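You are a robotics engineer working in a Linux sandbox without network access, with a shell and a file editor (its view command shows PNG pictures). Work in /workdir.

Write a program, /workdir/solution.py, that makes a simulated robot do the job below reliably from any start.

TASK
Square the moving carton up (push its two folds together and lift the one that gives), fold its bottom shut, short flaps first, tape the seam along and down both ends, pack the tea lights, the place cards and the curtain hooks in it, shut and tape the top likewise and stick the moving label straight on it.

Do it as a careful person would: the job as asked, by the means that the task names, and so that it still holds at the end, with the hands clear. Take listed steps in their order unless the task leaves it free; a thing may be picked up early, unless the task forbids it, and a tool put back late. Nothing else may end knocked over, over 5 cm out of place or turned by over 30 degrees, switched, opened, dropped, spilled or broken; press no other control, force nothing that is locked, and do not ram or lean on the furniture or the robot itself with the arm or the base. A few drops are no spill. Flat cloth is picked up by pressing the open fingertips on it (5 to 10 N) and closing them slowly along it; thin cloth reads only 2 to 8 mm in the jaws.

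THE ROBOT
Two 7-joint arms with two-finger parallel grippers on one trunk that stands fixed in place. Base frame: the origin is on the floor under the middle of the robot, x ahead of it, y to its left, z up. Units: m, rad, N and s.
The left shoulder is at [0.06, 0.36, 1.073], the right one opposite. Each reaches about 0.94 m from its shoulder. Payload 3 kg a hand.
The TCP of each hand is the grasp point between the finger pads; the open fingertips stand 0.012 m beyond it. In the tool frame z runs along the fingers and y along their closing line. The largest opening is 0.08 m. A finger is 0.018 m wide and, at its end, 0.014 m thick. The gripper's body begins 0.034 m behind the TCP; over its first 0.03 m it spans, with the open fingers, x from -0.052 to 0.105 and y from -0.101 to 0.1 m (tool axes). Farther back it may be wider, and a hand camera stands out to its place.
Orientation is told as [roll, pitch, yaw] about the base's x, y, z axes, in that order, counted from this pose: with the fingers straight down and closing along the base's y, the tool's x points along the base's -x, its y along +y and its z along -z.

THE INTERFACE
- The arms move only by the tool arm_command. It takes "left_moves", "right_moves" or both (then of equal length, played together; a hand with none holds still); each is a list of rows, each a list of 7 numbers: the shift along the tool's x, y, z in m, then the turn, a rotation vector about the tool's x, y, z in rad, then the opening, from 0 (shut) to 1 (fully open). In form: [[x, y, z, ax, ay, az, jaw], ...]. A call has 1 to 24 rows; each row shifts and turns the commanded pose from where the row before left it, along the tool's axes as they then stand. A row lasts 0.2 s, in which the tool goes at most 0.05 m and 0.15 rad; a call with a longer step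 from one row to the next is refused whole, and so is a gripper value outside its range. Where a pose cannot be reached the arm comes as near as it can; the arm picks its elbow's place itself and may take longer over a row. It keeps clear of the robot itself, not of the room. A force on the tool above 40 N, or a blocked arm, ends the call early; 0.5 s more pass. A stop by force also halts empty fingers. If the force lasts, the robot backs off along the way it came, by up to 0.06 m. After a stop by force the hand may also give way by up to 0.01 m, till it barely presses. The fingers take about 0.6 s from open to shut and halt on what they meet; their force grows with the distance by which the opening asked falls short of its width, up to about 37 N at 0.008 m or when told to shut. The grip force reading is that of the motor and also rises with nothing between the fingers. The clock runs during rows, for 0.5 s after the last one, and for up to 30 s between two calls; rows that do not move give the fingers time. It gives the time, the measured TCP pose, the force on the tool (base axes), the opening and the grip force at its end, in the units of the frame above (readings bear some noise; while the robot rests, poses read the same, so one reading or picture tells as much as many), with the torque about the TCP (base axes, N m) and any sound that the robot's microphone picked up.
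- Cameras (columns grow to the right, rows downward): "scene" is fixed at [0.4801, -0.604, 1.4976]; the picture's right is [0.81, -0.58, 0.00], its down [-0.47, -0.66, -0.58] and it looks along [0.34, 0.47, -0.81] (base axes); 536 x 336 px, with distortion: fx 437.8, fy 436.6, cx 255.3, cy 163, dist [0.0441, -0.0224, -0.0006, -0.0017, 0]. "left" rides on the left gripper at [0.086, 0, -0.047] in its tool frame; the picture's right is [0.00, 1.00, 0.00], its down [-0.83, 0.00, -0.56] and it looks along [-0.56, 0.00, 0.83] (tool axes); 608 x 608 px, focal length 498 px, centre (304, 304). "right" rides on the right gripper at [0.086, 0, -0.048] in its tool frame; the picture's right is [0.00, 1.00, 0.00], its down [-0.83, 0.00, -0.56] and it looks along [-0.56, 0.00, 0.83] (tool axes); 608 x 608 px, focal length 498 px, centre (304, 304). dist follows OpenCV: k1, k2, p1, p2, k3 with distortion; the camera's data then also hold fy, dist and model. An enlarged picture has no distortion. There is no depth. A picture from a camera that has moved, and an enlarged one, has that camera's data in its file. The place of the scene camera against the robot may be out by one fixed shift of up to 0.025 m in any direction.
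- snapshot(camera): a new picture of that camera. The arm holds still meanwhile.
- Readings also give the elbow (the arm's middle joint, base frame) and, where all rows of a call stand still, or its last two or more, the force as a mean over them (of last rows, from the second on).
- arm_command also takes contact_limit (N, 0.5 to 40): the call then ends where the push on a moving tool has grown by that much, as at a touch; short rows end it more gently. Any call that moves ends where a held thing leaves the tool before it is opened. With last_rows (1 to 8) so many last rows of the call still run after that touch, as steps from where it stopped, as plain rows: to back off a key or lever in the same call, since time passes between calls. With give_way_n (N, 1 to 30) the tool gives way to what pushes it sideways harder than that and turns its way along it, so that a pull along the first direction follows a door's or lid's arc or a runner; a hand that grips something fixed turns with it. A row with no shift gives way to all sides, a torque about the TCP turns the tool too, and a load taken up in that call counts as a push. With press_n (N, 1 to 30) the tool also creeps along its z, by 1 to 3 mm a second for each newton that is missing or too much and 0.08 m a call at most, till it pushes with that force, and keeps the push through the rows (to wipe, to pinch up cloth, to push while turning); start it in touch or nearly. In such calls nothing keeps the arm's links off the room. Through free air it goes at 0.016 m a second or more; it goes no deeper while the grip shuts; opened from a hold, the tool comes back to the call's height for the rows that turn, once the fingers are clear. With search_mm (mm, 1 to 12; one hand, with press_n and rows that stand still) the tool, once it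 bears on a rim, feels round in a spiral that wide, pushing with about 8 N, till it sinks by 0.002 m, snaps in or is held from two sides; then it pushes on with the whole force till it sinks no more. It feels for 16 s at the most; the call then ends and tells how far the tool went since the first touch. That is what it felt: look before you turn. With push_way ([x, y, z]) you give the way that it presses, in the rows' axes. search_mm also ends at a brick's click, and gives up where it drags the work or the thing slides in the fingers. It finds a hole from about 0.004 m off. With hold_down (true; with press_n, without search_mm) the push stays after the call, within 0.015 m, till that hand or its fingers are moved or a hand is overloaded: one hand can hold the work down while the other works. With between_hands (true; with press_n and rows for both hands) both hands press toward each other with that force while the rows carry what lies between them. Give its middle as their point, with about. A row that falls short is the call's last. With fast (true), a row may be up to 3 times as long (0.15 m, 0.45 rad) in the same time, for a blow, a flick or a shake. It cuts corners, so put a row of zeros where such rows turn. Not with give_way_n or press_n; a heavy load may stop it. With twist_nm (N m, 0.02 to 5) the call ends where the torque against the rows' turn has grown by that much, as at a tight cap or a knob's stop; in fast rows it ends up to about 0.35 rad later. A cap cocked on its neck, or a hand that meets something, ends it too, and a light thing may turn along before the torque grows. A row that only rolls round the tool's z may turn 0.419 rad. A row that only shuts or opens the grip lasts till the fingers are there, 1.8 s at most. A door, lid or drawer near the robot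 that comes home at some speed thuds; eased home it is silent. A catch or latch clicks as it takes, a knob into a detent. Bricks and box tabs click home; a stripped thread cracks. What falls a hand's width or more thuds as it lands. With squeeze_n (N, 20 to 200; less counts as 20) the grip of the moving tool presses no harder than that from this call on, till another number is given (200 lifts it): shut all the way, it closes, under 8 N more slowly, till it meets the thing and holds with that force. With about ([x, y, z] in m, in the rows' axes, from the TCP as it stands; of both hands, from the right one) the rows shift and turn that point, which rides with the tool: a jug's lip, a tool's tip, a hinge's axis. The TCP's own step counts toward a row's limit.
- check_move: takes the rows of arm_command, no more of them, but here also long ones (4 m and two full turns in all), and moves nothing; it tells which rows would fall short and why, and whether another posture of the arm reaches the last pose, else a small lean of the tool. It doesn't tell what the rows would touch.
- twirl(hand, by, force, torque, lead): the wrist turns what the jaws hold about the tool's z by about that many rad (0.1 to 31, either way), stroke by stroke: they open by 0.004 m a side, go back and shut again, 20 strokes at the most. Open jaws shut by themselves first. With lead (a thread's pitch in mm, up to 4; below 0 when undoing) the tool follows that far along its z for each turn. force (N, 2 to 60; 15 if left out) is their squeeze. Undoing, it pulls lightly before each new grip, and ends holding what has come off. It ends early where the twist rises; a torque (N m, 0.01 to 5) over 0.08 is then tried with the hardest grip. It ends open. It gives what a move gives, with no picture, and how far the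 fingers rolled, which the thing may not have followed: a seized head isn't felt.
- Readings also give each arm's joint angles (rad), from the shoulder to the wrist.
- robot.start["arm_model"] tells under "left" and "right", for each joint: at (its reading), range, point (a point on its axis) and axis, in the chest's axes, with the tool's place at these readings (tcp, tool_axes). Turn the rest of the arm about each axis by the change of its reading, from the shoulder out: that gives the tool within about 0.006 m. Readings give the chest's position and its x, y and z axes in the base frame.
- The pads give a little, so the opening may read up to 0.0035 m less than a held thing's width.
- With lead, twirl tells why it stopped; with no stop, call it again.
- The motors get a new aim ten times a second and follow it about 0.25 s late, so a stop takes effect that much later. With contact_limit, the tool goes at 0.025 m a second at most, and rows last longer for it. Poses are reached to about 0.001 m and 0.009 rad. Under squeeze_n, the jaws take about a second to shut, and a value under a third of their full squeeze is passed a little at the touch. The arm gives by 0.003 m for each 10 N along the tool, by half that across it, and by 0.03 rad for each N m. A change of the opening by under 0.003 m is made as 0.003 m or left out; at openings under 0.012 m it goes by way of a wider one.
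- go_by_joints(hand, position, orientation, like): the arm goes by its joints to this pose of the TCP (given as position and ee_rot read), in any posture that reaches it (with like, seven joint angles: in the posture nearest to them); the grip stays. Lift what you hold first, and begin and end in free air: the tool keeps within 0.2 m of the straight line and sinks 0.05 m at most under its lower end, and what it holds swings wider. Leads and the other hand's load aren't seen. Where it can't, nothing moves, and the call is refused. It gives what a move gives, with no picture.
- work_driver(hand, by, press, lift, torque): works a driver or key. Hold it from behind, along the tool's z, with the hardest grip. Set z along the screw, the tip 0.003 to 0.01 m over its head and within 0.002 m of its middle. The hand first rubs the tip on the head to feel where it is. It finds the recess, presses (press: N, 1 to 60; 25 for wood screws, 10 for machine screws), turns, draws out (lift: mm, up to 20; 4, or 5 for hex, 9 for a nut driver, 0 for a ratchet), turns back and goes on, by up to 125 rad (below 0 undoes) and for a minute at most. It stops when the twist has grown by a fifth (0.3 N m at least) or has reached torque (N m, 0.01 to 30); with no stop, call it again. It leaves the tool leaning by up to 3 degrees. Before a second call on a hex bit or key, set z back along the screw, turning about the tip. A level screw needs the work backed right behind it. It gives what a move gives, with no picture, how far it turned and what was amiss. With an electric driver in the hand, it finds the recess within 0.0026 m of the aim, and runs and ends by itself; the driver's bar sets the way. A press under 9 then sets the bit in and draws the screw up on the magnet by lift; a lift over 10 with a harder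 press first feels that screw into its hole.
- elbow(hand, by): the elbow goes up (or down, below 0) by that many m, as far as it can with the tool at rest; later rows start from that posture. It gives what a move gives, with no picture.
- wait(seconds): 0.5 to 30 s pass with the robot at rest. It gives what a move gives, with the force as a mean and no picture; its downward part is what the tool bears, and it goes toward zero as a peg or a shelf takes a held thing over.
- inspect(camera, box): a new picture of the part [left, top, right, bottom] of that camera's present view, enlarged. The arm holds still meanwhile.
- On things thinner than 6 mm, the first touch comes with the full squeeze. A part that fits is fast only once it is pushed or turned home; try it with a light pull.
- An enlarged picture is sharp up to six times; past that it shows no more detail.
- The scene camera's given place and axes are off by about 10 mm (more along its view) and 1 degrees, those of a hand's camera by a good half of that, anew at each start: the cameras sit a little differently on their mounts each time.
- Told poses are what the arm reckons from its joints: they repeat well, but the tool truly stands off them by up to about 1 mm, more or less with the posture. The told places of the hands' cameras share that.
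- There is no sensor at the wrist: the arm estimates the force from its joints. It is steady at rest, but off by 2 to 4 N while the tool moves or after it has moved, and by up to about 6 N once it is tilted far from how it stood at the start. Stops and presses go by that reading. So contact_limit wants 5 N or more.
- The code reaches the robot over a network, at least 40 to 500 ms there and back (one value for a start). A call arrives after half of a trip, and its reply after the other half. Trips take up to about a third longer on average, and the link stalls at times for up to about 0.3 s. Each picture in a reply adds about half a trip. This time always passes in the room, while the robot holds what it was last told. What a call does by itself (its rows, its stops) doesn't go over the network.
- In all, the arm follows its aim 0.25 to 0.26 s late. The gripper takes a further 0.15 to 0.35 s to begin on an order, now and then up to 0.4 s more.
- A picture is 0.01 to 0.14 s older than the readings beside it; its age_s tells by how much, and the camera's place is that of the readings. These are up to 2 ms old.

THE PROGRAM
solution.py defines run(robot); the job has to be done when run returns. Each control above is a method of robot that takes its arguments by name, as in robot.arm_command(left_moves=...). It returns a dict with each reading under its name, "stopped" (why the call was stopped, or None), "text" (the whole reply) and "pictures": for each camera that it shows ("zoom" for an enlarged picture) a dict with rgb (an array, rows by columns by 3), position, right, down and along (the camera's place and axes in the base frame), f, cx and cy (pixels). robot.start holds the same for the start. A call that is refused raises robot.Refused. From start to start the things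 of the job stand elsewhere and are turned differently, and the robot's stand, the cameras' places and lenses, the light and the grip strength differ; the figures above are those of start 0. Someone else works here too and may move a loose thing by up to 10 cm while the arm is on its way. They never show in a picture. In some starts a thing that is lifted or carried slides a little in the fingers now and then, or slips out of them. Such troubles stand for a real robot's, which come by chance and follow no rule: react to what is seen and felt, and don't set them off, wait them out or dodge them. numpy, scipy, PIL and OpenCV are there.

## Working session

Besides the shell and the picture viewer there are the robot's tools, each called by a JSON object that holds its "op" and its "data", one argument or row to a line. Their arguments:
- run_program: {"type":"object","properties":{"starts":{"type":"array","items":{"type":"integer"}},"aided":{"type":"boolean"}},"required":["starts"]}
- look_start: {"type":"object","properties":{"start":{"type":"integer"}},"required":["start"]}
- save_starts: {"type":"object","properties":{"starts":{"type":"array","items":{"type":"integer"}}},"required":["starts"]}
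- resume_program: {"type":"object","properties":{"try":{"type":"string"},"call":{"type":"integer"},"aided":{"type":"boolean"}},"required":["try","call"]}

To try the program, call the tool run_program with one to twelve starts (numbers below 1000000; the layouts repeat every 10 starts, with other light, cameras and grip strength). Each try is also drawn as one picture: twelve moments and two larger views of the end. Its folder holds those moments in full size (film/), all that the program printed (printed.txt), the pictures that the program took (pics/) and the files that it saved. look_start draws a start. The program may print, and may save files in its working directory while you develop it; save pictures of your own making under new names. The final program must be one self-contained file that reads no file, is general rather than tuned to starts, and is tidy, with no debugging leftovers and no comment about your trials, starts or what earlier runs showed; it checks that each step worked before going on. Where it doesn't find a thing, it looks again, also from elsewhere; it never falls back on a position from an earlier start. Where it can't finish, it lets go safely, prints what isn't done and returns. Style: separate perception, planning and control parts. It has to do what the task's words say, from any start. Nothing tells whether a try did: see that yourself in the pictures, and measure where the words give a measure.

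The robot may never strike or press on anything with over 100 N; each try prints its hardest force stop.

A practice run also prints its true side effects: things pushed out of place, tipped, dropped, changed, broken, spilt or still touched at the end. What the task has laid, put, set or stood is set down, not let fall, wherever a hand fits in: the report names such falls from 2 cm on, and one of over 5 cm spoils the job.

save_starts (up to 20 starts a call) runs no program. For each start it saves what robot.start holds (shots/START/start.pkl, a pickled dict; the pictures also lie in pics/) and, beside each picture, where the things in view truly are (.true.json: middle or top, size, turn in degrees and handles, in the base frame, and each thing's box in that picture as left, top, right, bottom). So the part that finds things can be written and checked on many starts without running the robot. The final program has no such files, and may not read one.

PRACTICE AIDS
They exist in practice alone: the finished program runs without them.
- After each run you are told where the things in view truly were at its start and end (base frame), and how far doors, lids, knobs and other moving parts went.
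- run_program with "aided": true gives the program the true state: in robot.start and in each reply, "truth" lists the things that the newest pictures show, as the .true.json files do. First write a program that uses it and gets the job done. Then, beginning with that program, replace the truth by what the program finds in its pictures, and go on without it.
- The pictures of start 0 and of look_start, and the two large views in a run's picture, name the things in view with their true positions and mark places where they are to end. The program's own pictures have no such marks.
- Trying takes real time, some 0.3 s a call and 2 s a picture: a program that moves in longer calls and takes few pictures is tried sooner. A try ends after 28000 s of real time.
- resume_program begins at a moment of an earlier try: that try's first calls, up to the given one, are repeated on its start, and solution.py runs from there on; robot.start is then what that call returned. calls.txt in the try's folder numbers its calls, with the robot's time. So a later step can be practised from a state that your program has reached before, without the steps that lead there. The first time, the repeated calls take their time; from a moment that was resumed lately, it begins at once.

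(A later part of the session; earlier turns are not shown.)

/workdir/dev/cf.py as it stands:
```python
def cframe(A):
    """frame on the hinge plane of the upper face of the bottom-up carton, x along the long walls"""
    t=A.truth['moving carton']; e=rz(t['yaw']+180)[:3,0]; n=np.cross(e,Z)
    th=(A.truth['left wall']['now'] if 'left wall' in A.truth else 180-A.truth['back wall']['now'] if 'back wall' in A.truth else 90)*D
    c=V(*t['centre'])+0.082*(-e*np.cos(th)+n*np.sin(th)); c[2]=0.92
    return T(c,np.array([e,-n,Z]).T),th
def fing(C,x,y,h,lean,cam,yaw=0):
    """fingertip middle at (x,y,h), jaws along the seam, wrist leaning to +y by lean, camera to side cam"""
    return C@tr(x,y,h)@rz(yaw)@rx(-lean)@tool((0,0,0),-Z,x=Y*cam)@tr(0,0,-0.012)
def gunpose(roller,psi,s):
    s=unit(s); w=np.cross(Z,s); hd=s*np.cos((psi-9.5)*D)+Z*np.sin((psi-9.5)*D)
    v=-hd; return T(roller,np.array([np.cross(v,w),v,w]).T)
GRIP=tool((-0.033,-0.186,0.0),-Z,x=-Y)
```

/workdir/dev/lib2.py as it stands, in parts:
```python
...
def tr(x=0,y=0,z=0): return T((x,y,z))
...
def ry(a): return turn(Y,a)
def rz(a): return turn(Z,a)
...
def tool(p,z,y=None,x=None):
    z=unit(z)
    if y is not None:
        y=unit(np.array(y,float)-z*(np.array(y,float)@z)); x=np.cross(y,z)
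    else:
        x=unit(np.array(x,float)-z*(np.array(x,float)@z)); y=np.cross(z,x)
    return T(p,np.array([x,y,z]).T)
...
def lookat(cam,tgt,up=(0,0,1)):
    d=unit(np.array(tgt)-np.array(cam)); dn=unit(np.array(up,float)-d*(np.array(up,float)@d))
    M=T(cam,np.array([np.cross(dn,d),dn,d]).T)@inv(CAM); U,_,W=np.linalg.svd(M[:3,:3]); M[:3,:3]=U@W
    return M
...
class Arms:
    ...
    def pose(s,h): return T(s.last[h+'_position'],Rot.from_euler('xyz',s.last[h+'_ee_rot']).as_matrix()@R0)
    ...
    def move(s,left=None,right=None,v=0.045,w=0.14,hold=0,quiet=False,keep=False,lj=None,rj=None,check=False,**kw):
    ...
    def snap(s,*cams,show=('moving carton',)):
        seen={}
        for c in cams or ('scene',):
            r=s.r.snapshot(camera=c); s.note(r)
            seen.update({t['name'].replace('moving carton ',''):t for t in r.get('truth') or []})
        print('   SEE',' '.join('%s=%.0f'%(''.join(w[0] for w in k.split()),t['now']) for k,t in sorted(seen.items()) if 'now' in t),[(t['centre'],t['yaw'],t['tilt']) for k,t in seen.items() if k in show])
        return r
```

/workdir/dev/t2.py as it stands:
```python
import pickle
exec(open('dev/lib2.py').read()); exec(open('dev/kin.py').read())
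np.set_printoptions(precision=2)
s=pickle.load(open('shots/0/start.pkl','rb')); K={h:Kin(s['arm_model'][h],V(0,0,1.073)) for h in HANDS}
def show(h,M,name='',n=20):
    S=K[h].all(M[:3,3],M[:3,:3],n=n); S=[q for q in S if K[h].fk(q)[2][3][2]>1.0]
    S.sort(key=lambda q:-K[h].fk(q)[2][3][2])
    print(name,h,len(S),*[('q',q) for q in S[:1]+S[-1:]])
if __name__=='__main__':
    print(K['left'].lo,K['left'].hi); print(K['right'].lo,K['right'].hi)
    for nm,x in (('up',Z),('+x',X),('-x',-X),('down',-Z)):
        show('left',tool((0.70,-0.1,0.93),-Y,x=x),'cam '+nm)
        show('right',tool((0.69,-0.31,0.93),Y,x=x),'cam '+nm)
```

```bash
cd /workdir; ls runs/039_start10 runs/039_start10/film; tail -5 runs/039_start10/calls.txt; ls runs/003_start0/pics runs/004_start0/pics | grep png; cat dev/kin.py dev/t3.py
```

```text
runs/039_start10:
calls.txt
film
film.png
pics
printed.txt
solution.py

runs/039_start10/film:
00_252s.png
01_252s.png
02_265s.png
03_265s.png
04_273s.png
05_273s.png
06_288s.png
07_288s.png
08_304s.png
09_304s.png
10_304s.png
11_304s.png
200 299.4 s arm_command
201 301.8 s arm_command
202 301.9 s snapshot
203 303.7 s arm_command
204 303.8 s snapshot
000_left.png
000_right.png
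000_scene.png
002_right.png
003_zoom.png
004_zoom.png
006_right.png
009_right.png
011_right.png
014_right.png
016_left.png
019_left.png
000_left.png
000_right.png
000_scene.png
002_right.png
003_zoom.png
004_zoom.png
007_right.png
009_right.png
010_zoom.png
012_right.png
013_zoom.png
017_right.png
018_zoom.png
021_right.png
023_right.png
026_right.png
028_left.png
032_left.png
033_zoom.png
def skew(a): return np.array([[0,-a[2],a[1]],[a[2],0,-a[0]],[-a[1],a[0],0]])
class Kin:
    def __init__(s, m, chest):
        s.at=np.array(m['at']); s.lo,s.hi=np.array(m['range']).T
        s.pt=np.array(m['point'])+chest; s.ax=np.array(m['axis']); s.ax/=np.linalg.norm(s.ax,axis=1)[:,None]
        s.tcp=np.array(m['tcp'])+chest; s.R=np.array(m['tool_axes']).T
        s.K=[skew(a) for a in s.ax]; s.K2=[k@k for k in s.K]
    def fk(s,q):
        R=np.eye(3); t=np.zeros(3); pts=np.empty((7,3)); axs=np.empty((7,3))
        for i,d in enumerate(q-s.at):
            pts[i]=R@s.pt[i]+t; axs[i]=R@s.ax[i]
            R=R@(np.eye(3)+math.sin(d)*s.K[i]+(1-math.cos(d))*s.K2[i]); t=pts[i]-R@s.pt[i]
        return R@s.tcp+t,R@s.R,pts,axs
    def ik(s,p,R,q,it=40,margin=0.05):
        q=np.array(q,float)
        for _ in range(it):
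            pc,Rc,pts,axs=s.fk(q)
            e=np.r_[p-pc,0.3*cv2.Rodrigues(R@Rc.T)[0].ravel()]
            err=np.linalg.norm(e)
            if err<3e-4: break
            J=np.vstack([np.cross(axs,pc-pts).T,0.3*axs.T])
            for _ in range(2):
                dq=J.T@np.linalg.solve(J@J.T+(2e-4+0.02*err**2*10)*np.eye(6),e)
                st=((q<=s.lo+margin+1e-9)&(dq<0))|((q>=s.hi-margin-1e-9)&(dq>0))
                if not st.any(): break
                J[:,st]=0
            q=np.clip(q+dq*min(1,0.5/np.abs(dq).max()),s.lo+margin,s.hi-margin)
        return q,err
    def all(s,p,R,n=30,seed=0):
        rng=np.random.default_rng(seed); out=[]
        for k in range(n):
            q,e=s.ik(p,R,s.at+rng.normal(size=7)*np.array([.5,.4,.7,.5,1.5,.8,1.5]))
            if e<1e-3: out.append(q)
        return out
exec(open('dev/t2.py').read().split("if __name__")[0]); exec(open('dev/cf.py').read())
def nat(h,M):
    """solutions with the elbow up: q7 range and the smallest q4"""
    S=[q for q in K[h].all(M[:3,3],M[:3,:3],n=14) if K[h].fk(q)[2][3][2]>1.08 and q[1]>-0.3 and abs(q[0])<1.5]
    if not S: return 'none'
    q=min(S,key=lambda q:abs(q[2])); return '%s q7 %.1f..%.1f'%(q,min(q[6] for q in S),max(q[6] for q in S))
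if __name__=='__main__':
  for yc in (-0.15,-0.25):
    C=tr(0.69,yc,0.92)@rz(-5)
    for h,x,lean,cam in (('right',-0.11,0,1),('right',-0.08,-25,1),('right',0,-45,1),('right',0.11,0,1),('right',0.11,0,-1),('right',0.08,25,-1),('left',0,25,-1),('left',0,45,-1),('left',0,45,1),('left',0,70,1),('left',0,70,-1)):
        print(yc,h,x,lean,cam,nat(h,fing(C,x,0.05*(h=='left'),0.02,lean,cam)))
```

View /workdir/runs/039_start10/film.png

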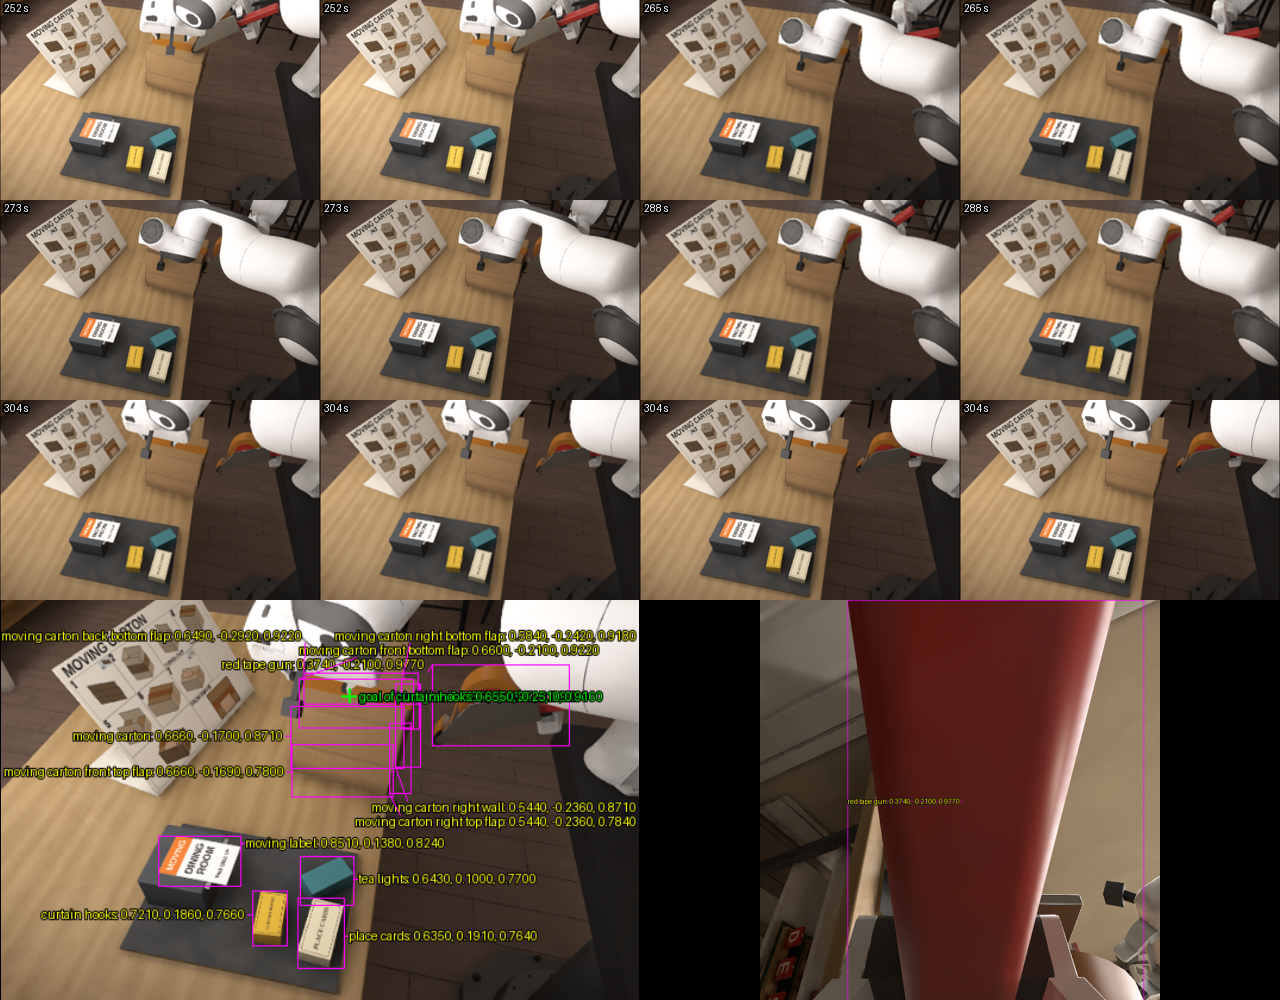

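```bash
cd /workdir; python3 dev/show.py 500 3 004 7 10 12 13 28 32; cat dev/t2.py | head -20; sed -n '/^def run/,$p' runs/004_start0/solution.py
```

```text
/workdir/runs/004_start0 (1500, 1000)
import pickle
exec(open('dev/lib2.py').read()); exec(open('dev/kin.py').read())
np.set_printoptions(precision=2)
s=pickle.load(open('shots/0/start.pkl','rb')); K={h:Kin(s['arm_model'][h],V(0,0,1.073)) for h in HANDS}
def show(h,M,name='',n=20):
    S=K[h].all(M[:3,3],M[:3,:3],n=n); S=[q for q in S if K[h].fk(q)[2][3][2]>1.0]
    S.sort(key=lambda q:-K[h].fk(q)[2][3][2])
    print(name,h,len(S),*[('q',q) for q in S[:1]+S[-1:]])
if __name__=='__main__':
    print(K['left'].lo,K['left'].hi); print(K['right'].lo,K['right'].hi)
    for nm,x in (('up',Z),('+x',X),('-x',-X),('down',-Z)):
        show('left',tool((0.70,-0.1,0.93),-Y,x=x),'cam '+nm)
        show('right',tool((0.69,-0.31,0.93),Y,x=x),'cam '+nm)
def run(robot):
    A = Arms(robot)
    lookat(A,'right',[0.7,-0.2,1.05],[1.07,-0.267,0.9])
    r = robot.snapshot(camera='right')
    robot.inspect(camera='right', box=[60,250,330,520])
    robot.inspect(camera='right', box=[300,250,570,520])
    lookat(A,'right',[0.74,-0.5,1.0],[0.8,-0.52,0.77],[1,0,0])
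    r = robot.snapshot(camera='right')
    lookat(A,'right',[0.82,-0.54,0.94],[0.87,-0.56,0.77],[1,0,0])
    r = robot.snapshot(camera='right')
    robot.inspect(camera='right', box=[204,204,404,404])
    lookat(A,'right',[0.87,-0.38,0.86],[0.88,-0.56,0.77])
    r = robot.snapshot(camera='right')
    robot.inspect(camera='right', box=[204,204,404,404])
    lookat(A,'right',[0.75,-0.54,1.0],[0.87,-0.56,0.77],[1,0,0])
    lookat(A,'right',[0.8,-0.72,0.86],[0.87,-0.56,0.77])
    r = robot.snapshot(camera='right')
    robot.inspect(camera='right', box=[204,204,404,404])
    lookat(A,'right',[0.6,-0.7,0.88],[0.72,-0.5,0.77])
    r = robot.snapshot(camera='right')
    lookat(A,'right',[0.45,-0.5,0.95],[0.7,-0.5,0.77])
    r = robot.snapshot(camera='right')
    lookat(A,'right',[0.38,-0.23,0.80],[0.62,-0.23,0.745])
    r = robot.snapshot(camera='right')
    lookat(A,'left',[0.62,0.14,0.9],[0.8,0.14,0.81])
    r = robot.snapshot(camera='left')
    lookat(A,'left',[0.8,0.36,0.9],[0.8,0.14,0.81])
    lookat(A,'left',[0.8,0.36,0.81],[0.8,0.14,0.81])
    r = robot.snapshot(camera='left')
    robot.inspect(camera='left', box=[204,204,404,404])
```

View /workdir/v/a.png

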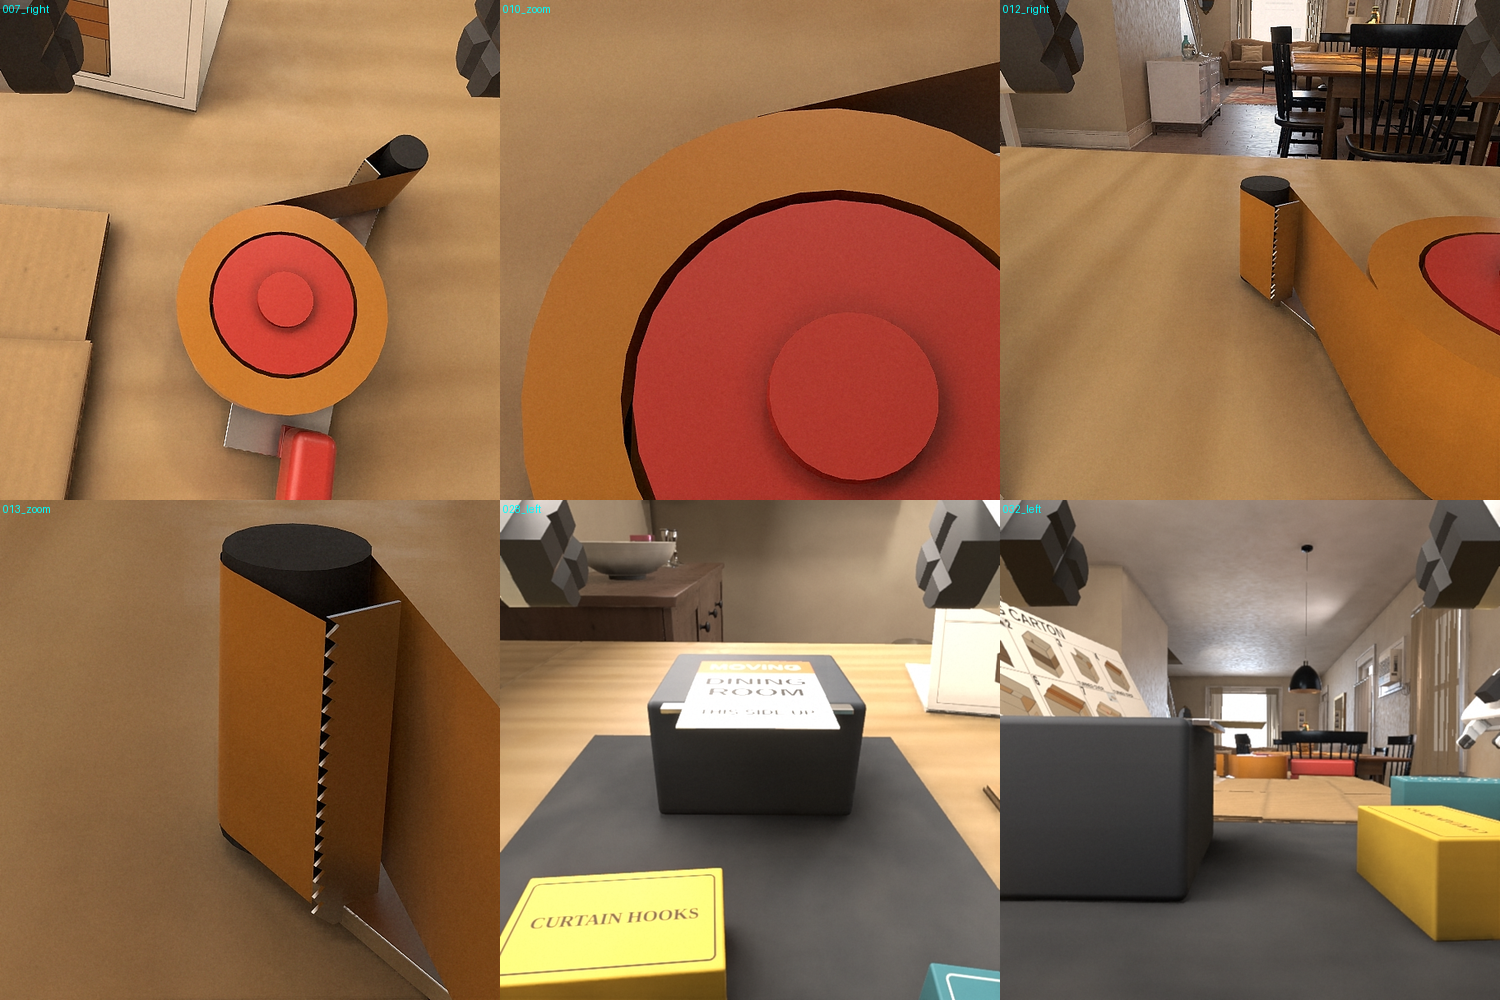

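```bash
cd /workdir; cat > dev/e3.py <<'E'
def run(robot):
    A=Arms(robot)
    G=tr(0.654,-0.504,0.769)@rz(-101)@tr(0.04,0.238,0); g=G@tool((-0.04,-0.19,0),-Z,x=-Y)
    A.move(left=tool((0.6,0.15,1.05),-Z,x=Y),quiet=True)
    A.move(right=[tr(0,-0.2,0.08)@A.pose('right'),tr(0,0,0.3)@g,tr(0,0,0.03)@g],w=0.1,v=0.03,hold=3,quiet=True)
    A.move(right=tr(0,0,-0.003)@g,v=0.005,hold=3); A.move(rj=0.7,hold=3); A.move(right=tr(0,0,0.25)@g,quiet=True)
    A.snap('right',show=('red tape gun',))
    A.move(right=[tool((0.6,-0.3,1.1),-Z,x=-X),lookat((0.74,-0.03,0.90),(0.80,0.138,0.83))],quiet=True); A.snap('right',show=('moving label',))
    L=tr(0.851,0.138,0.824)@rz(1)@tr(-0.057,0,0)
    P=lambda x,z,lam: L@tr(x,0,z)@ry(-(90-lam))@tool((0,0,0),-Z,x=Y)@tr(0,0,-0.012)
    A.move(left=[P(-0.025,0.08,50),P(-0.025,0,50)],lj=0.35,quiet=True); A.move(left=P(0.011,0,50),v=0.01,hold=2); A.snap('right',show=('moving label',))
    A.move(lj=0,hold=3); A.snap('right',show=('moving label',))
    for d in (0.01,0.03,0.06,0.09,0.12):
        A.move(left=P(0.011+0.6*d,d,50),v=0.005,hold=2,keep=True); A.snap('right',show=('moving label',))
E
cat dev/lib2.py dev/cf.py dev/e3.py > solution.py
```

```text
(no output)
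```

{"op": "resume_program", "data": {
  "try": "runs/039_start10",
  "call": 204,
  "aided": true
}}

```text
start 10: the program ran to its end; ended at 343 s after 24 calls; force stops 0; side effects: moving label is still touched; picture: runs/040_start10/film.png
truly, at the start (base frame, m): moving carton middle [0.738, -0.127, 0.742], turned -94.0 degrees; tea lights middle [0.657, 0.07, 0.77], turned -7.0 degrees; moving carton inside top [0.693, -0.124, 0.823], turned -94.0 degrees; place cards middle [0.636, 0.19, 0.764], turned -93.0 degrees; curtain hooks middle [0.721, 0.186, 0.766], turned -84.0 degrees; moving label middle [0.851, 0.138, 0.824], turned -89.0 degrees; moving carton back bottom flap middle [0.637, -0.281, 0.751], turned to 0.0 degrees (shut 90.0, open 0.0); moving carton back wall middle [0.728, -0.286, 0.751], turned to 178.0 degrees (shut 90.0, open 0.0); moving carton front bottom flap middle [0.647, -0.121, 0.742], turned to 0.0 degrees (shut 90.0, open 0.0); black felt board middle [0.771, 0.147, 0.744], turned -89.0 degrees; moving carton back top flap middle [0.819, -0.292, 0.751], turned to 0.0 degrees (shut 90.0, open 0.0); moving carton left bottom flap middle [0.652, -0.091, 0.748], turned to 0.0 degrees (shut 90.0, open 0.0); moving carton left wall middle [0.74, -0.097, 0.748], turned to 2.0 degrees (shut 90.0, open 0.0); red tape gun middle [0.749, -0.506, 0.769], turned -11.0 degrees; moving carton front top flap middle [0.829, -0.132, 0.742], turned to 0.0 degrees (shut 90.0, open 0.0); moving carton left top flap middle [0.827, -0.102, 0.748], turned to 0.0 degrees (shut 90.0, open 0.0)
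truly, at the end (base frame, m): moving carton middle [0.666, -0.17, 0.871], turned 172.0 degrees; tea lights middle [0.644, 0.1, 0.77], turned 42.0 degrees; moving carton inside top [0.655, -0.251, 0.916], turned 172.0 degrees; place cards middle [0.635, 0.19, 0.764], turned -93.0 degrees; curtain hooks middle [0.721, 0.186, 0.766], turned -84.0 degrees; moving label middle [0.901, 0.138, 0.902], turned -89.0 degrees; label feeder middle [0.878, 0.138, 0.786], turned -89.0 degrees; black felt board middle [0.771, 0.147, 0.744], turned -89.0 degrees; moving carton front top flap middle [0.666, -0.169, 0.78], turned to -1.2 degrees (shut 90.0, open 0.0); moving carton front bottom flap middle [0.66, -0.21, 0.922], turned to 90.3 degrees (shut 90.0, open 0.0); moving carton left bottom flap middle [0.725, -0.261, 0.918], turned to 90.0 degrees (shut 90.0, open 0.0); moving carton left wall middle [0.765, -0.266, 0.871], turned to 89.8 degrees (shut 90.0, open 0.0); moving carton left top flap middle [0.765, -0.266, 0.784], turned to -0.0 degrees (shut 90.0, open 0.0); moving carton right bottom flap middle [0.584, -0.242, 0.918], turned to 90.0 degrees (shut 90.0, open 0.0); moving carton back bottom flap middle [0.649, -0.292, 0.922], turned to 90.0 degrees (shut 90.0, open 0.0); moving carton right wall middle [0.544, -0.236, 0.871], turned to 89.8 degrees (shut 90.0, open 0.0)
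truly, parts that move: moving carton back bottom flap turns from 90 (shut) to 0 (open) degrees: 0 at the start, 0 to 90.2 on the way, 90 at the end; moving carton back wall turns from 90 (shut) to 0 (open) degrees: 178 at the start, 90.2 to 178 on the way, 90.2 at the end; moving carton front bottom flap turns from 90 (shut) to 0 (open) degrees: 0 at the start, 0 to 90.3 on the way, 90.3 at the end; moving carton back top flap turns from 90 (shut) to 0 (open) degrees: 0 at the start, 0 to 1.1 on the way, 1.1 at the end; moving carton left bottom flap turns from 90 (shut) to 0 (open) degrees: 0 at the start, 0 to 90 on the way, 90 at the end; moving carton left wall turns from 90 (shut) to 0 (open) degrees: 2 at the start, 2 to 89.8 on the way, 89.8 at the end; moving carton front top flap turns from 90 (shut) to 0 (open) degrees: 0 at the start, -1.2 to 0 on the way, -1.2 at the end; moving carton left top flap turns from 90 (shut) to 0 (open) degrees: 0 at the start, 0 to 0 on the way, -0 at the end
317 r [ 0.702 -0.514  0.771] e [ 1 -1  5] 1.1° F [-0.8, 1.2, 6.7] T [0.05, -0.27, 0.3] g 0.0219
320 r [ 0.702 -0.514  0.771] e [0 0 0] 0.1° F [2.3, 0.9, 0.0] T [-0.05, 0.03, 0.16] g 0.0558
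321 r [ 0.704 -0.514  1.014] e [ 3 -1 -5] 0.8° F [1.4, -0.5, -0.3] T [0.03, -0.03, 0.0] g 0.0558
   SEE bbf=90 btf=1 bw=90 fbf=90 lbf=90 ltf=-0 lw=90 rbf=90 [([0.751, -0.506, 0.769], -11.0, 0)]
   SEE bbf=90 fbf=90 ftf=-1 lbf=90 ltf=-0 lw=90 rbf=90 rw=90 [([0.851, 0.138, 0.824], -89.0, 0)]
329 l [0.797 0.137 0.834] e [0 0 1] 0.0° F [-1.7, 0.2, -0.6] T [-0.04, -0.27, -0.11] g 0.0285
   SEE bbf=90 fbf=90 ftf=-1 lbf=90 ltf=-0 lw=90 rbf=90 rw=90 [([0.851, 0.138, 0.824], -89.0, 0)]
331 l [0.797 0.137 0.84 ] e [-1  0  7] 1.0° F [-8.1, -0.2, 9.9] T [0.29, -0.6, 0.11] g 0.0051
   SEE bbf=90 fbf=90 ftf=-1 lbf=90 ltf=-0 lw=90 rbf=90 rw=90 [([0.852, 0.138, 0.83], -89.0, 0)]
333 l [0.804 0.137 0.852] e [1 0 9] 1.6° F [-7.0, 3.6, 11.4] T [0.21, -0.93, -0.11] g 0.0006
   SEE bbf=90 fbf=90 ftf=-1 lbf=90 ltf=-0 lw=90 rbf=90 rw=90 [([0.857, 0.138, 0.837], -89.0, 0)]
335 l [0.815 0.137 0.863] e [0 0 0] 0.1° F [-2.5, -1.2, -0.1] T [0.03, -0.28, -0.09] g 0.0003
   SEE bbf=90 fbf=90 ftf=-1 lbf=90 ltf=-0 lw=90 rbf=90 rw=90 [([0.866, 0.138, 0.843], -89.0, 12)]
338 l [0.833 0.138 0.892] e [ 0  0 -1] 0.0° F [-2.6, -1.3, -1.0] T [-0.01, -0.29, -0.05] g 0.0003
   SEE bbf=90 fbf=90 ftf=-1 lbf=90 ltf=-0 lw=90 rbf=90 rw=90 [([0.879, 0.138, 0.858], -89.0, 36)]
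340 l [0.851 0.138 0.923] e [ 0  0 -1] 0.0° F [-3.1, -0.1, -1.6] T [-0.08, -0.39, -0.12] g 0.0003
   SEE bbf=90 fbf=90 ftf=-1 lbf=90 ltf=-0 lw=90 rbf=90 rw=90 [([0.883, 0.138, 0.874], -89.0, 59)]
343 l [0.87  0.138 0.951] e [ 0  0 -2] 0.0° F [-3.6, 0.1, 0.9] T [-0.02, -0.32, -0.16] g 0.0003
   SEE bbf=90 fbf=90 ftf=-1 lbf=90 ltf=-0 lw=90 rbf=90 rw=90 [([0.901, 0.138, 0.902], -89.0, 59)]
```

```bash
cd /workdir; python3 dev/show.py 380 4 last all
```

```text
/workdir/runs/040_start10 (1520, 1140)
```

View /workdir/v/a.png

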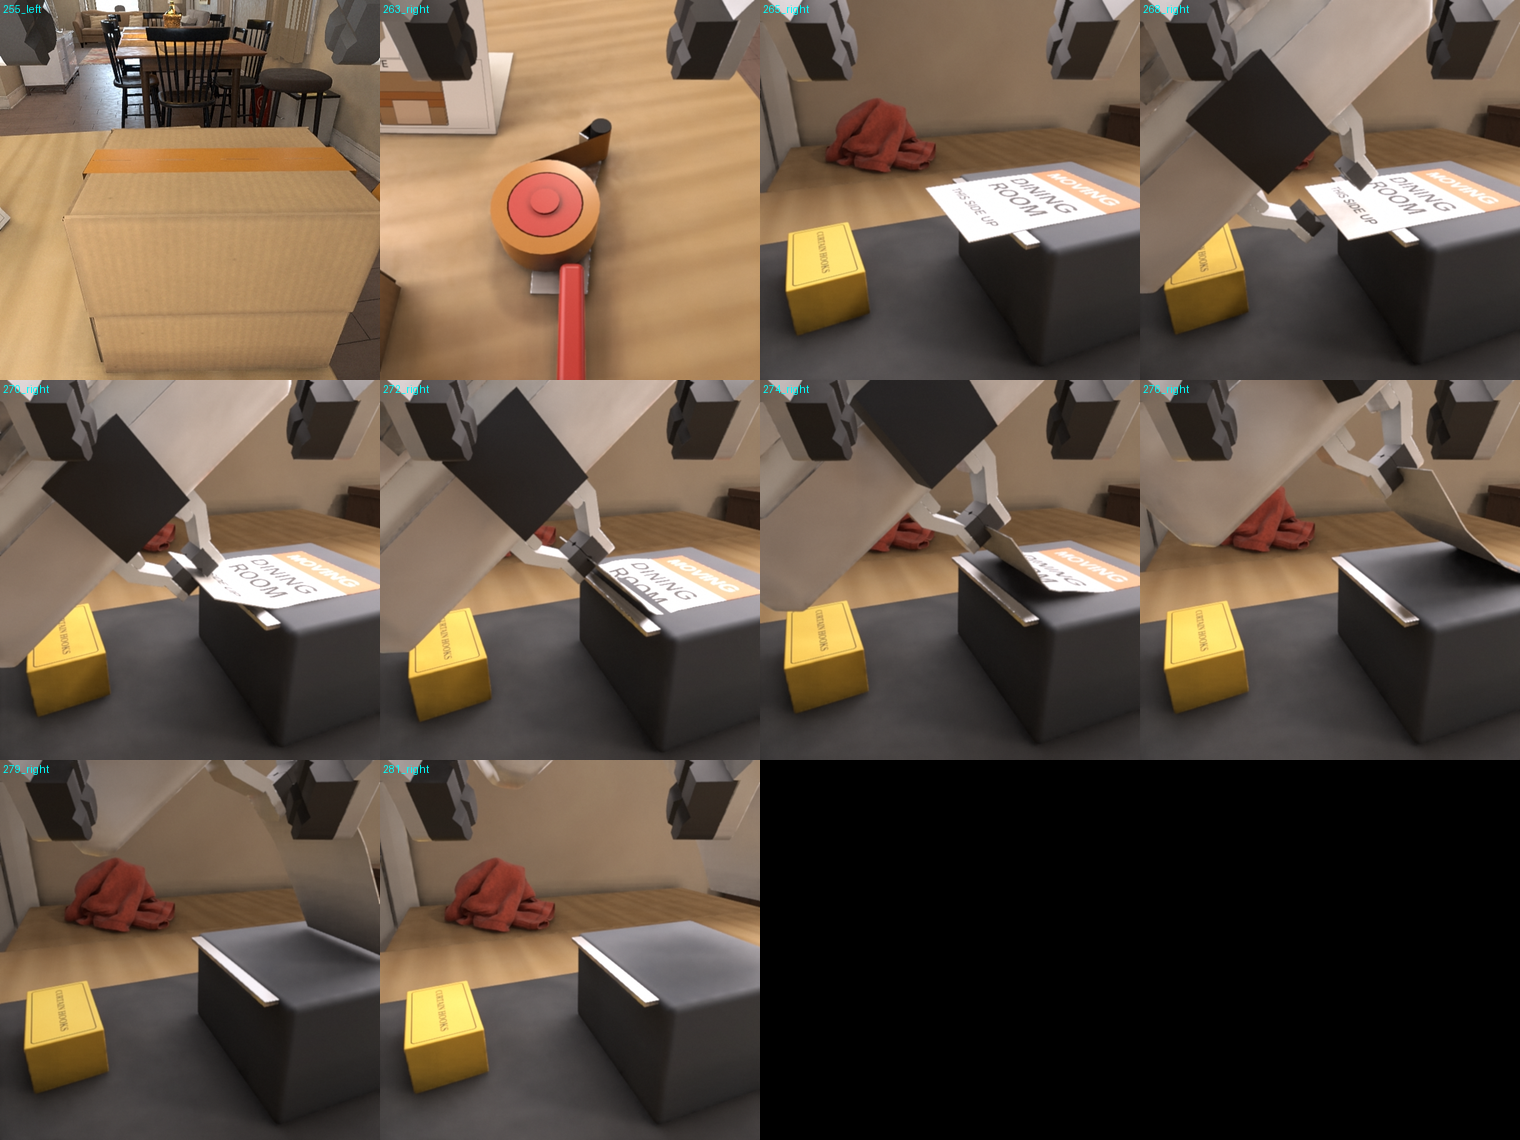

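```bash
cd /workdir; python3 dev/show.py 700 2 004 3 4; tail -2 runs/040_start10/calls.txt
```

```text
/workdir/runs/004_start0 (1400, 700)
227 342.7 s arm_command
228 342.8 s snapshot
```

View /workdir/v/a.png

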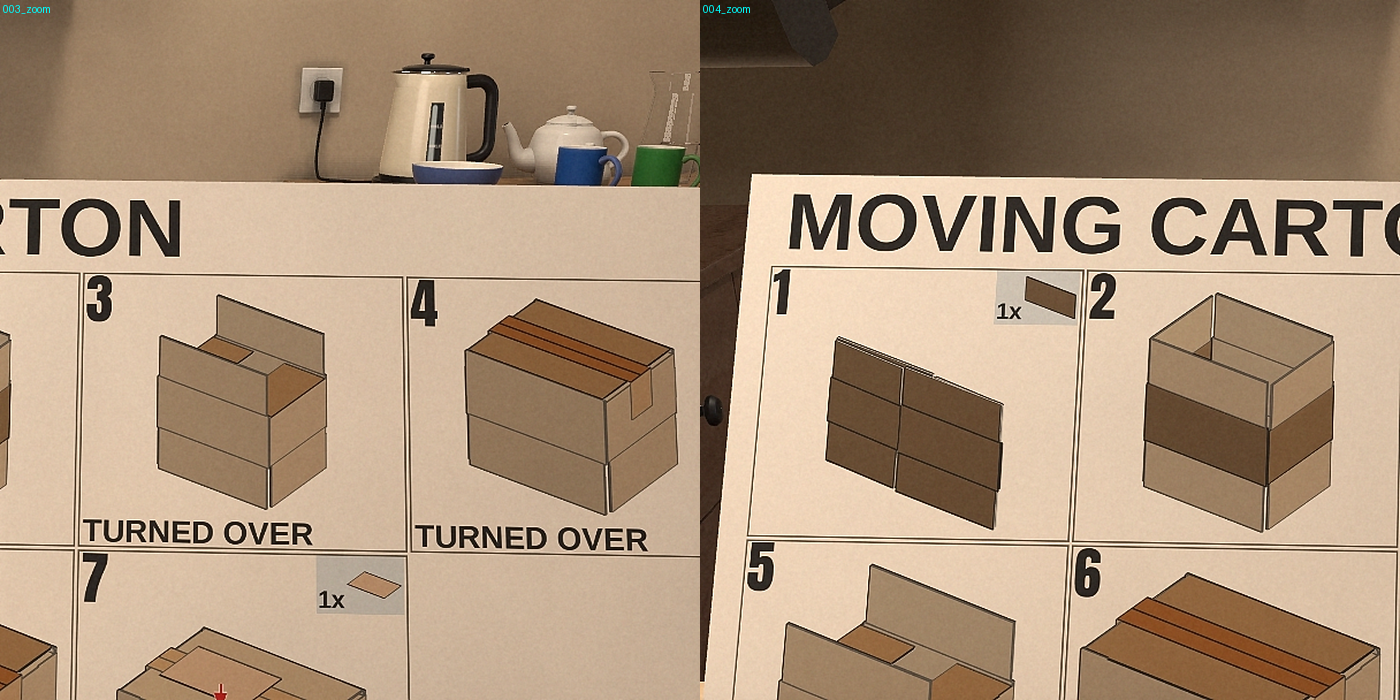

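```bash
cd /workdir; python3 dev/show.py 750 2 004 2:150,250,450,550 ; python3 - <<'E'
from PIL import Image
import glob
for f in sorted(glob.glob('/workdir/runs/003_start0/pics/*zoom.png')): print(f)
ims=[Image.open('/workdir/runs/003_start0/pics/00%d_zoom.png'%k).convert('RGB').rotate(180).resize((600,600)) for k in (3,4)]
a=Image.open('/workdir/v/a.png').resize((600,600))
W=Image.new('RGB',(1800,600))
for i,m in enumerate([a]+ims): W.paste(m,(600*i,0))
W.save('/workdir/v/a.png')
E
```

```text
/workdir/runs/004_start0 (750, 750)
/workdir/runs/003_start0/pics/003_zoom.png
/workdir/runs/003_start0/pics/004_zoom.png
```

View /workdir/v/a.png

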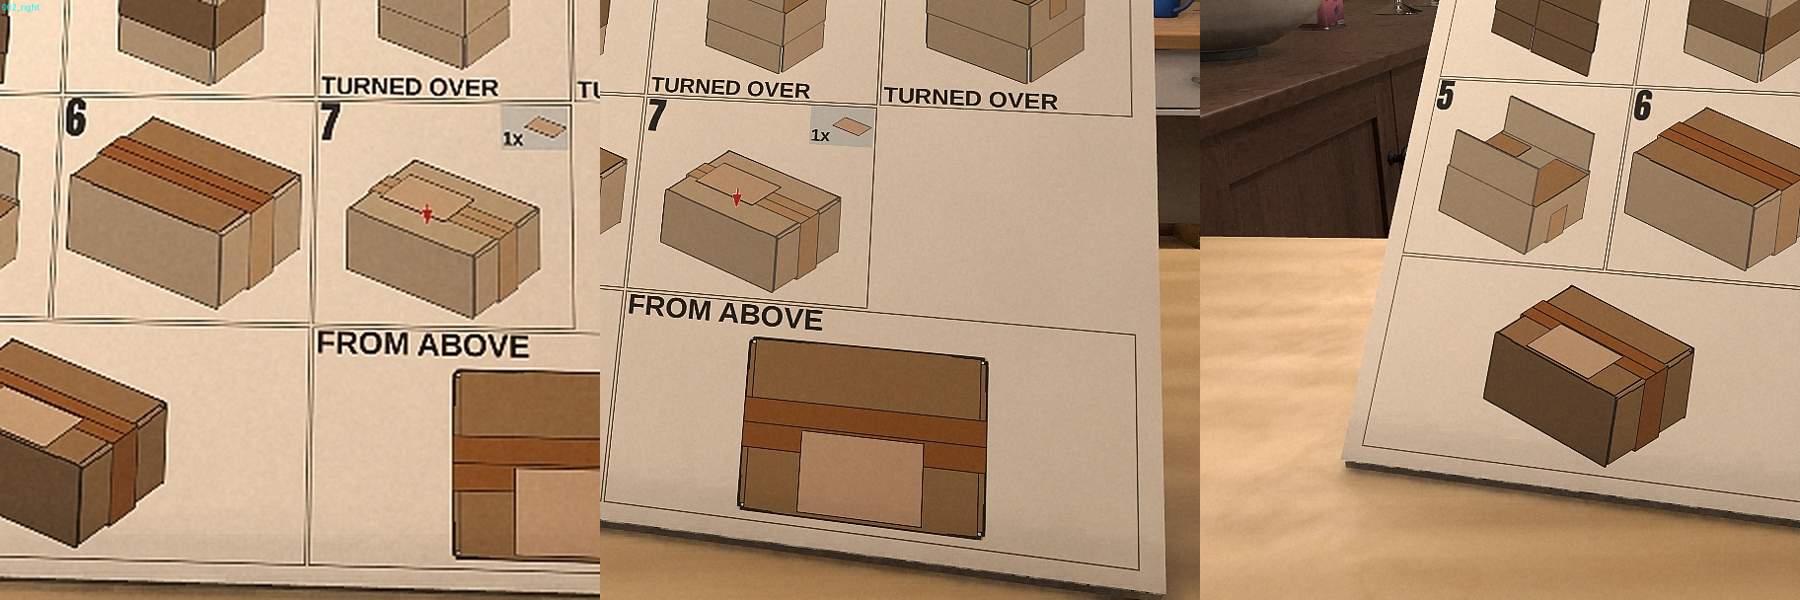

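```bash
cd /workdir; cat > dev/e3.py <<'E'
def run(robot):
    A=Arms(robot)
    A.move(right=[tr(-0.05,-0.1,0.2)@A.pose('right'),lookat((0.66,-0.42,1.0),(0.655,-0.21,0.95))],quiet=True); A.snap('right')
    C,th=cframe(A)
    P=lambda x,z,lam=50: C@tr(x,0.04,z+0.004)@ry(-(90-lam))@tool((0,0,0),-Z,x=Y)@tr(0,0,-0.012)
    A.move(left=[tr(-0.1,0,0.1)@A.pose('left'),P(0.006,0.13),P(0.006,0.095)],v=0.03,hold=2); S=('moving label',); A.snap('right',show=S)
    for x,z in ((0.006,0.085),(-0.02,0.064),(-0.033,0.032),(-0.043,0.010)):
        A.move(left=P(x,z),v=0.005,hold=2,keep=True); A.snap('right',show=S)
    A.move(left=[(P(-0.046,0.016),0.1),(P(-0.048,0.02),0.2)],v=0.005,hold=3,keep=True); A.snap('right',show=S)
    A.move(left=P(-0.065,0.02),v=0.005,hold=3,keep=True); A.snap('right',show=S)
    A.move(left=P(-0.08,0.06),v=0.01,hold=3,keep=True); A.snap('right',show=S+('moving carton',))
E
cat dev/lib2.py dev/cf.py dev/e3.py > solution.py
```

```text
(no output)
```

{"op": "resume_program", "data": {
  "try": "runs/040_start10",
  "call": 228,
  "aided": true
}}

```text
start 10: the program ran to its end; ended at 367 s after 18 calls; force stops 0; side effects: moving label is still touched; picture: runs/041_start10/film.png
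truly, at the start (base frame, m): moving carton middle [0.738, -0.127, 0.742], turned -94.0 degrees; tea lights middle [0.657, 0.07, 0.77], turned -7.0 degrees; moving carton inside top [0.693, -0.124, 0.823], turned -94.0 degrees; place cards middle [0.636, 0.19, 0.764], turned -93.0 degrees; curtain hooks middle [0.721, 0.186, 0.766], turned -84.0 degrees; moving label middle [0.851, 0.138, 0.824], turned -89.0 degrees; moving carton back bottom flap middle [0.637, -0.281, 0.751], turned to 0.0 degrees (shut 90.0, open 0.0); moving carton back wall middle [0.728, -0.286, 0.751], turned to 178.0 degrees (shut 90.0, open 0.0); moving carton front bottom flap middle [0.647, -0.121, 0.742], turned to 0.0 degrees (shut 90.0, open 0.0); black felt board middle [0.771, 0.147, 0.744], turned -89.0 degrees; moving carton back top flap middle [0.819, -0.292, 0.751], turned to 0.0 degrees (shut 90.0, open 0.0); moving carton left bottom flap middle [0.652, -0.091, 0.748], turned to 0.0 degrees (shut 90.0, open 0.0); moving carton left wall middle [0.74, -0.097, 0.748], turned to 2.0 degrees (shut 90.0, open 0.0); red tape gun middle [0.749, -0.506, 0.769], turned -11.0 degrees; moving carton front top flap middle [0.829, -0.132, 0.742], turned to 0.0 degrees (shut 90.0, open 0.0); moving carton left top flap middle [0.827, -0.102, 0.748], turned to 0.0 degrees (shut 90.0, open 0.0)
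truly, at the end (base frame, m): moving carton middle [0.584, -0.152, 0.871], turned -166.0 degrees; tea lights middle [0.644, 0.1, 0.77], turned 42.0 degrees; moving carton inside top [0.604, -0.231, 0.916], turned -166.0 degrees; place cards middle [0.635, 0.19, 0.764], turned -93.0 degrees; curtain hooks middle [0.721, 0.186, 0.766], turned -84.0 degrees; moving label middle [0.611, -0.188, 0.955], turned -76.0 degrees; moving carton front bottom flap middle [0.594, -0.191, 0.922], turned to 90.2 degrees (shut 90.0, open 0.0); moving carton back bottom flap middle [0.614, -0.271, 0.922], turned to 89.9 degrees (shut 90.0, open 0.0); moving carton left bottom flap middle [0.673, -0.213, 0.918], turned to 89.9 degrees (shut 90.0, open 0.0); moving carton right wall middle [0.496, -0.259, 0.871], turned to 89.8 degrees (shut 90.0, open 0.0); moving carton back wall middle [0.624, -0.311, 0.871], turned to 90.2 degrees (shut 90.0, open 0.0); moving carton left wall middle [0.712, -0.203, 0.871], turned to 89.8 degrees (shut 90.0, open 0.0); moving carton front top flap middle [0.583, -0.151, 0.78], turned to -1.5 degrees (shut 90.0, open 0.0); moving carton right top flap middle [0.496, -0.259, 0.784], turned to -0.0 degrees (shut 90.0, open 0.0); moving carton left top flap middle [0.712, -0.203, 0.784], turned to -0.0 degrees (shut 90.0, open 0.0); red tape gun middle [0.751, -0.506, 0.769], turned -11.0 degrees
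truly, parts that move: moving carton back bottom flap turns from 90 (shut) to 0 (open) degrees: 0 at the start, 0 to 90 on the way, 89.9 at the end; moving carton back wall turns from 90 (shut) to 0 (open) degrees: 178 at the start, 90.2 to 178 on the way, 90.2 at the end; moving carton front bottom flap turns from 90 (shut) to 0 (open) degrees: 0 at the start, 0 to 90.3 on the way, 90.2 at the end; moving carton back top flap turns from 90 (shut) to 0 (open) degrees: 0 at the start, 0 to 0 on the way, 0 at the end; moving carton left bottom flap turns from 90 (shut) to 0 (open) degrees: 0 at the start, 0 to 90 on the way, 89.9 at the end; moving carton left wall turns from 90 (shut) to 0 (open) degrees: 2 at the start, 2 to 89.8 on the way, 89.8 at the end; moving carton front top flap turns from 90 (shut) to 0 (open) degrees: 0 at the start, -1.5 to 0 on the way, -1.5 at the end; moving carton left top flap turns from 90 (shut) to 0 (open) degrees: 0 at the start, 0 to 0 on the way, -0 at the end
   SEE bbf=90 bw=90 fbf=90 lbf=90 ltf=-0 lw=90 rbf=90 rw=90 [([0.666, -0.17, 0.871], 172.0, 90)]
351 l [ 0.657 -0.211  1.028] e [-1  0  0] 0.2° F [-0.8, -0.5, 0.1] T [0.11, -0.16, -0.08] g 0.0003
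   SEE bbf=90 bw=90 fbf=90 ftf=-1 lbf=90 ltf=-0 lw=90 rbf=90 rtf=-0 rw=90 [([0.689, -0.216, 0.979], -98.0, 59)]
353 l [ 0.658 -0.211  1.018] e [-1  0  0] 0.2° F [-1.3, -1.1, 2.2] T [0.14, -0.12, -0.07] g 0.0003
   SEE bbf=90 bw=90 fbf=90 ftf=-1 lbf=90 ltf=-0 lw=90 rbf=90 rtf=-0 rw=90 [([0.691, -0.216, 0.97], -98.0, 57)]
356 l [ 0.632 -0.207  0.998] e [-1  0  0] 0.2° F [-1.2, -1.3, 0.6] T [0.11, -0.18, 0.06] g 0.0003
   SEE bbf=90 bw=90 fbf=90 ftf=-1 lbf=90 ltf=-0 lw=90 rbf=90 rtf=-0 rw=90 [([0.676, -0.214, 0.96], -98.0, 40)]
358 l [ 0.619 -0.205  0.965] e [-1  0  0] 0.2° F [-0.8, 0.2, 1.0] T [-0.06, -0.06, -0.09] g 0.0003
   SEE bbf=90 bw=90 fbf=90 ftf=-1 lbf=90 ltf=-0 lw=90 rbf=90 rtf=-0 rw=90 [([0.669, -0.213, 0.944], -98.0, 14)]
360 l [ 0.61  -0.204  0.951] e [0 0 8] 1.3° F [3.5, 1.6, 12.1] T [-0.02, -0.37, -0.18] g 0.0013
   SEE bbf=90 bw=90 fbf=90 ftf=-2 lbf=90 ltf=-0 lw=90 rbf=90 rtf=-0 rw=90 [([0.663, -0.212, 0.936], -99.0, 1)]
362 l [ 0.604 -0.203  0.953] e [-1  0 -1] 0.3° F [-0.7, -1.0, -0.6] T [0.08, -0.08, -0.09] g 0.0162
   SEE bbf=90 bw=90 fbf=90 ftf=-2 lbf=90 ltf=-0 lw=90 rbf=90 rtf=-0 rw=90 [([0.654, -0.21, 0.935], -98.0, 12)]
364 l [ 0.587 -0.201  0.953] e [-1  0  0] 0.3° F [-1.4, -1.2, 2.4] T [0.1, -0.01, -0.09] g 0.0162
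   SEE bbf=90 bw=90 fbf=90 ftf=-2 lbf=90 ltf=-0 lw=90 rbf=90 rtf=-0 rw=90 [([0.639, -0.203, 0.935], -92.0, 14)]
366 l [ 0.572 -0.199  0.993] e [-1  0 -1] 0.3° F [-0.5, -0.6, -1.2] T [0.06, -0.18, -0.21] g 0.0162
   SEE bbf=90 bw=90 fbf=90 ftf=-2 lbf=90 ltf=-0 lw=90 rbf=90 rtf=-0 rw=90 [([0.584, -0.152, 0.871], -166.0, 90), ([0.611, -0.188, 0.955], -76.0, 55)]
```

```bash
cd /workdir; python3 dev/show.py 380 4 last right
```

```text
/workdir/runs/041_start10 (1520, 1140)
```

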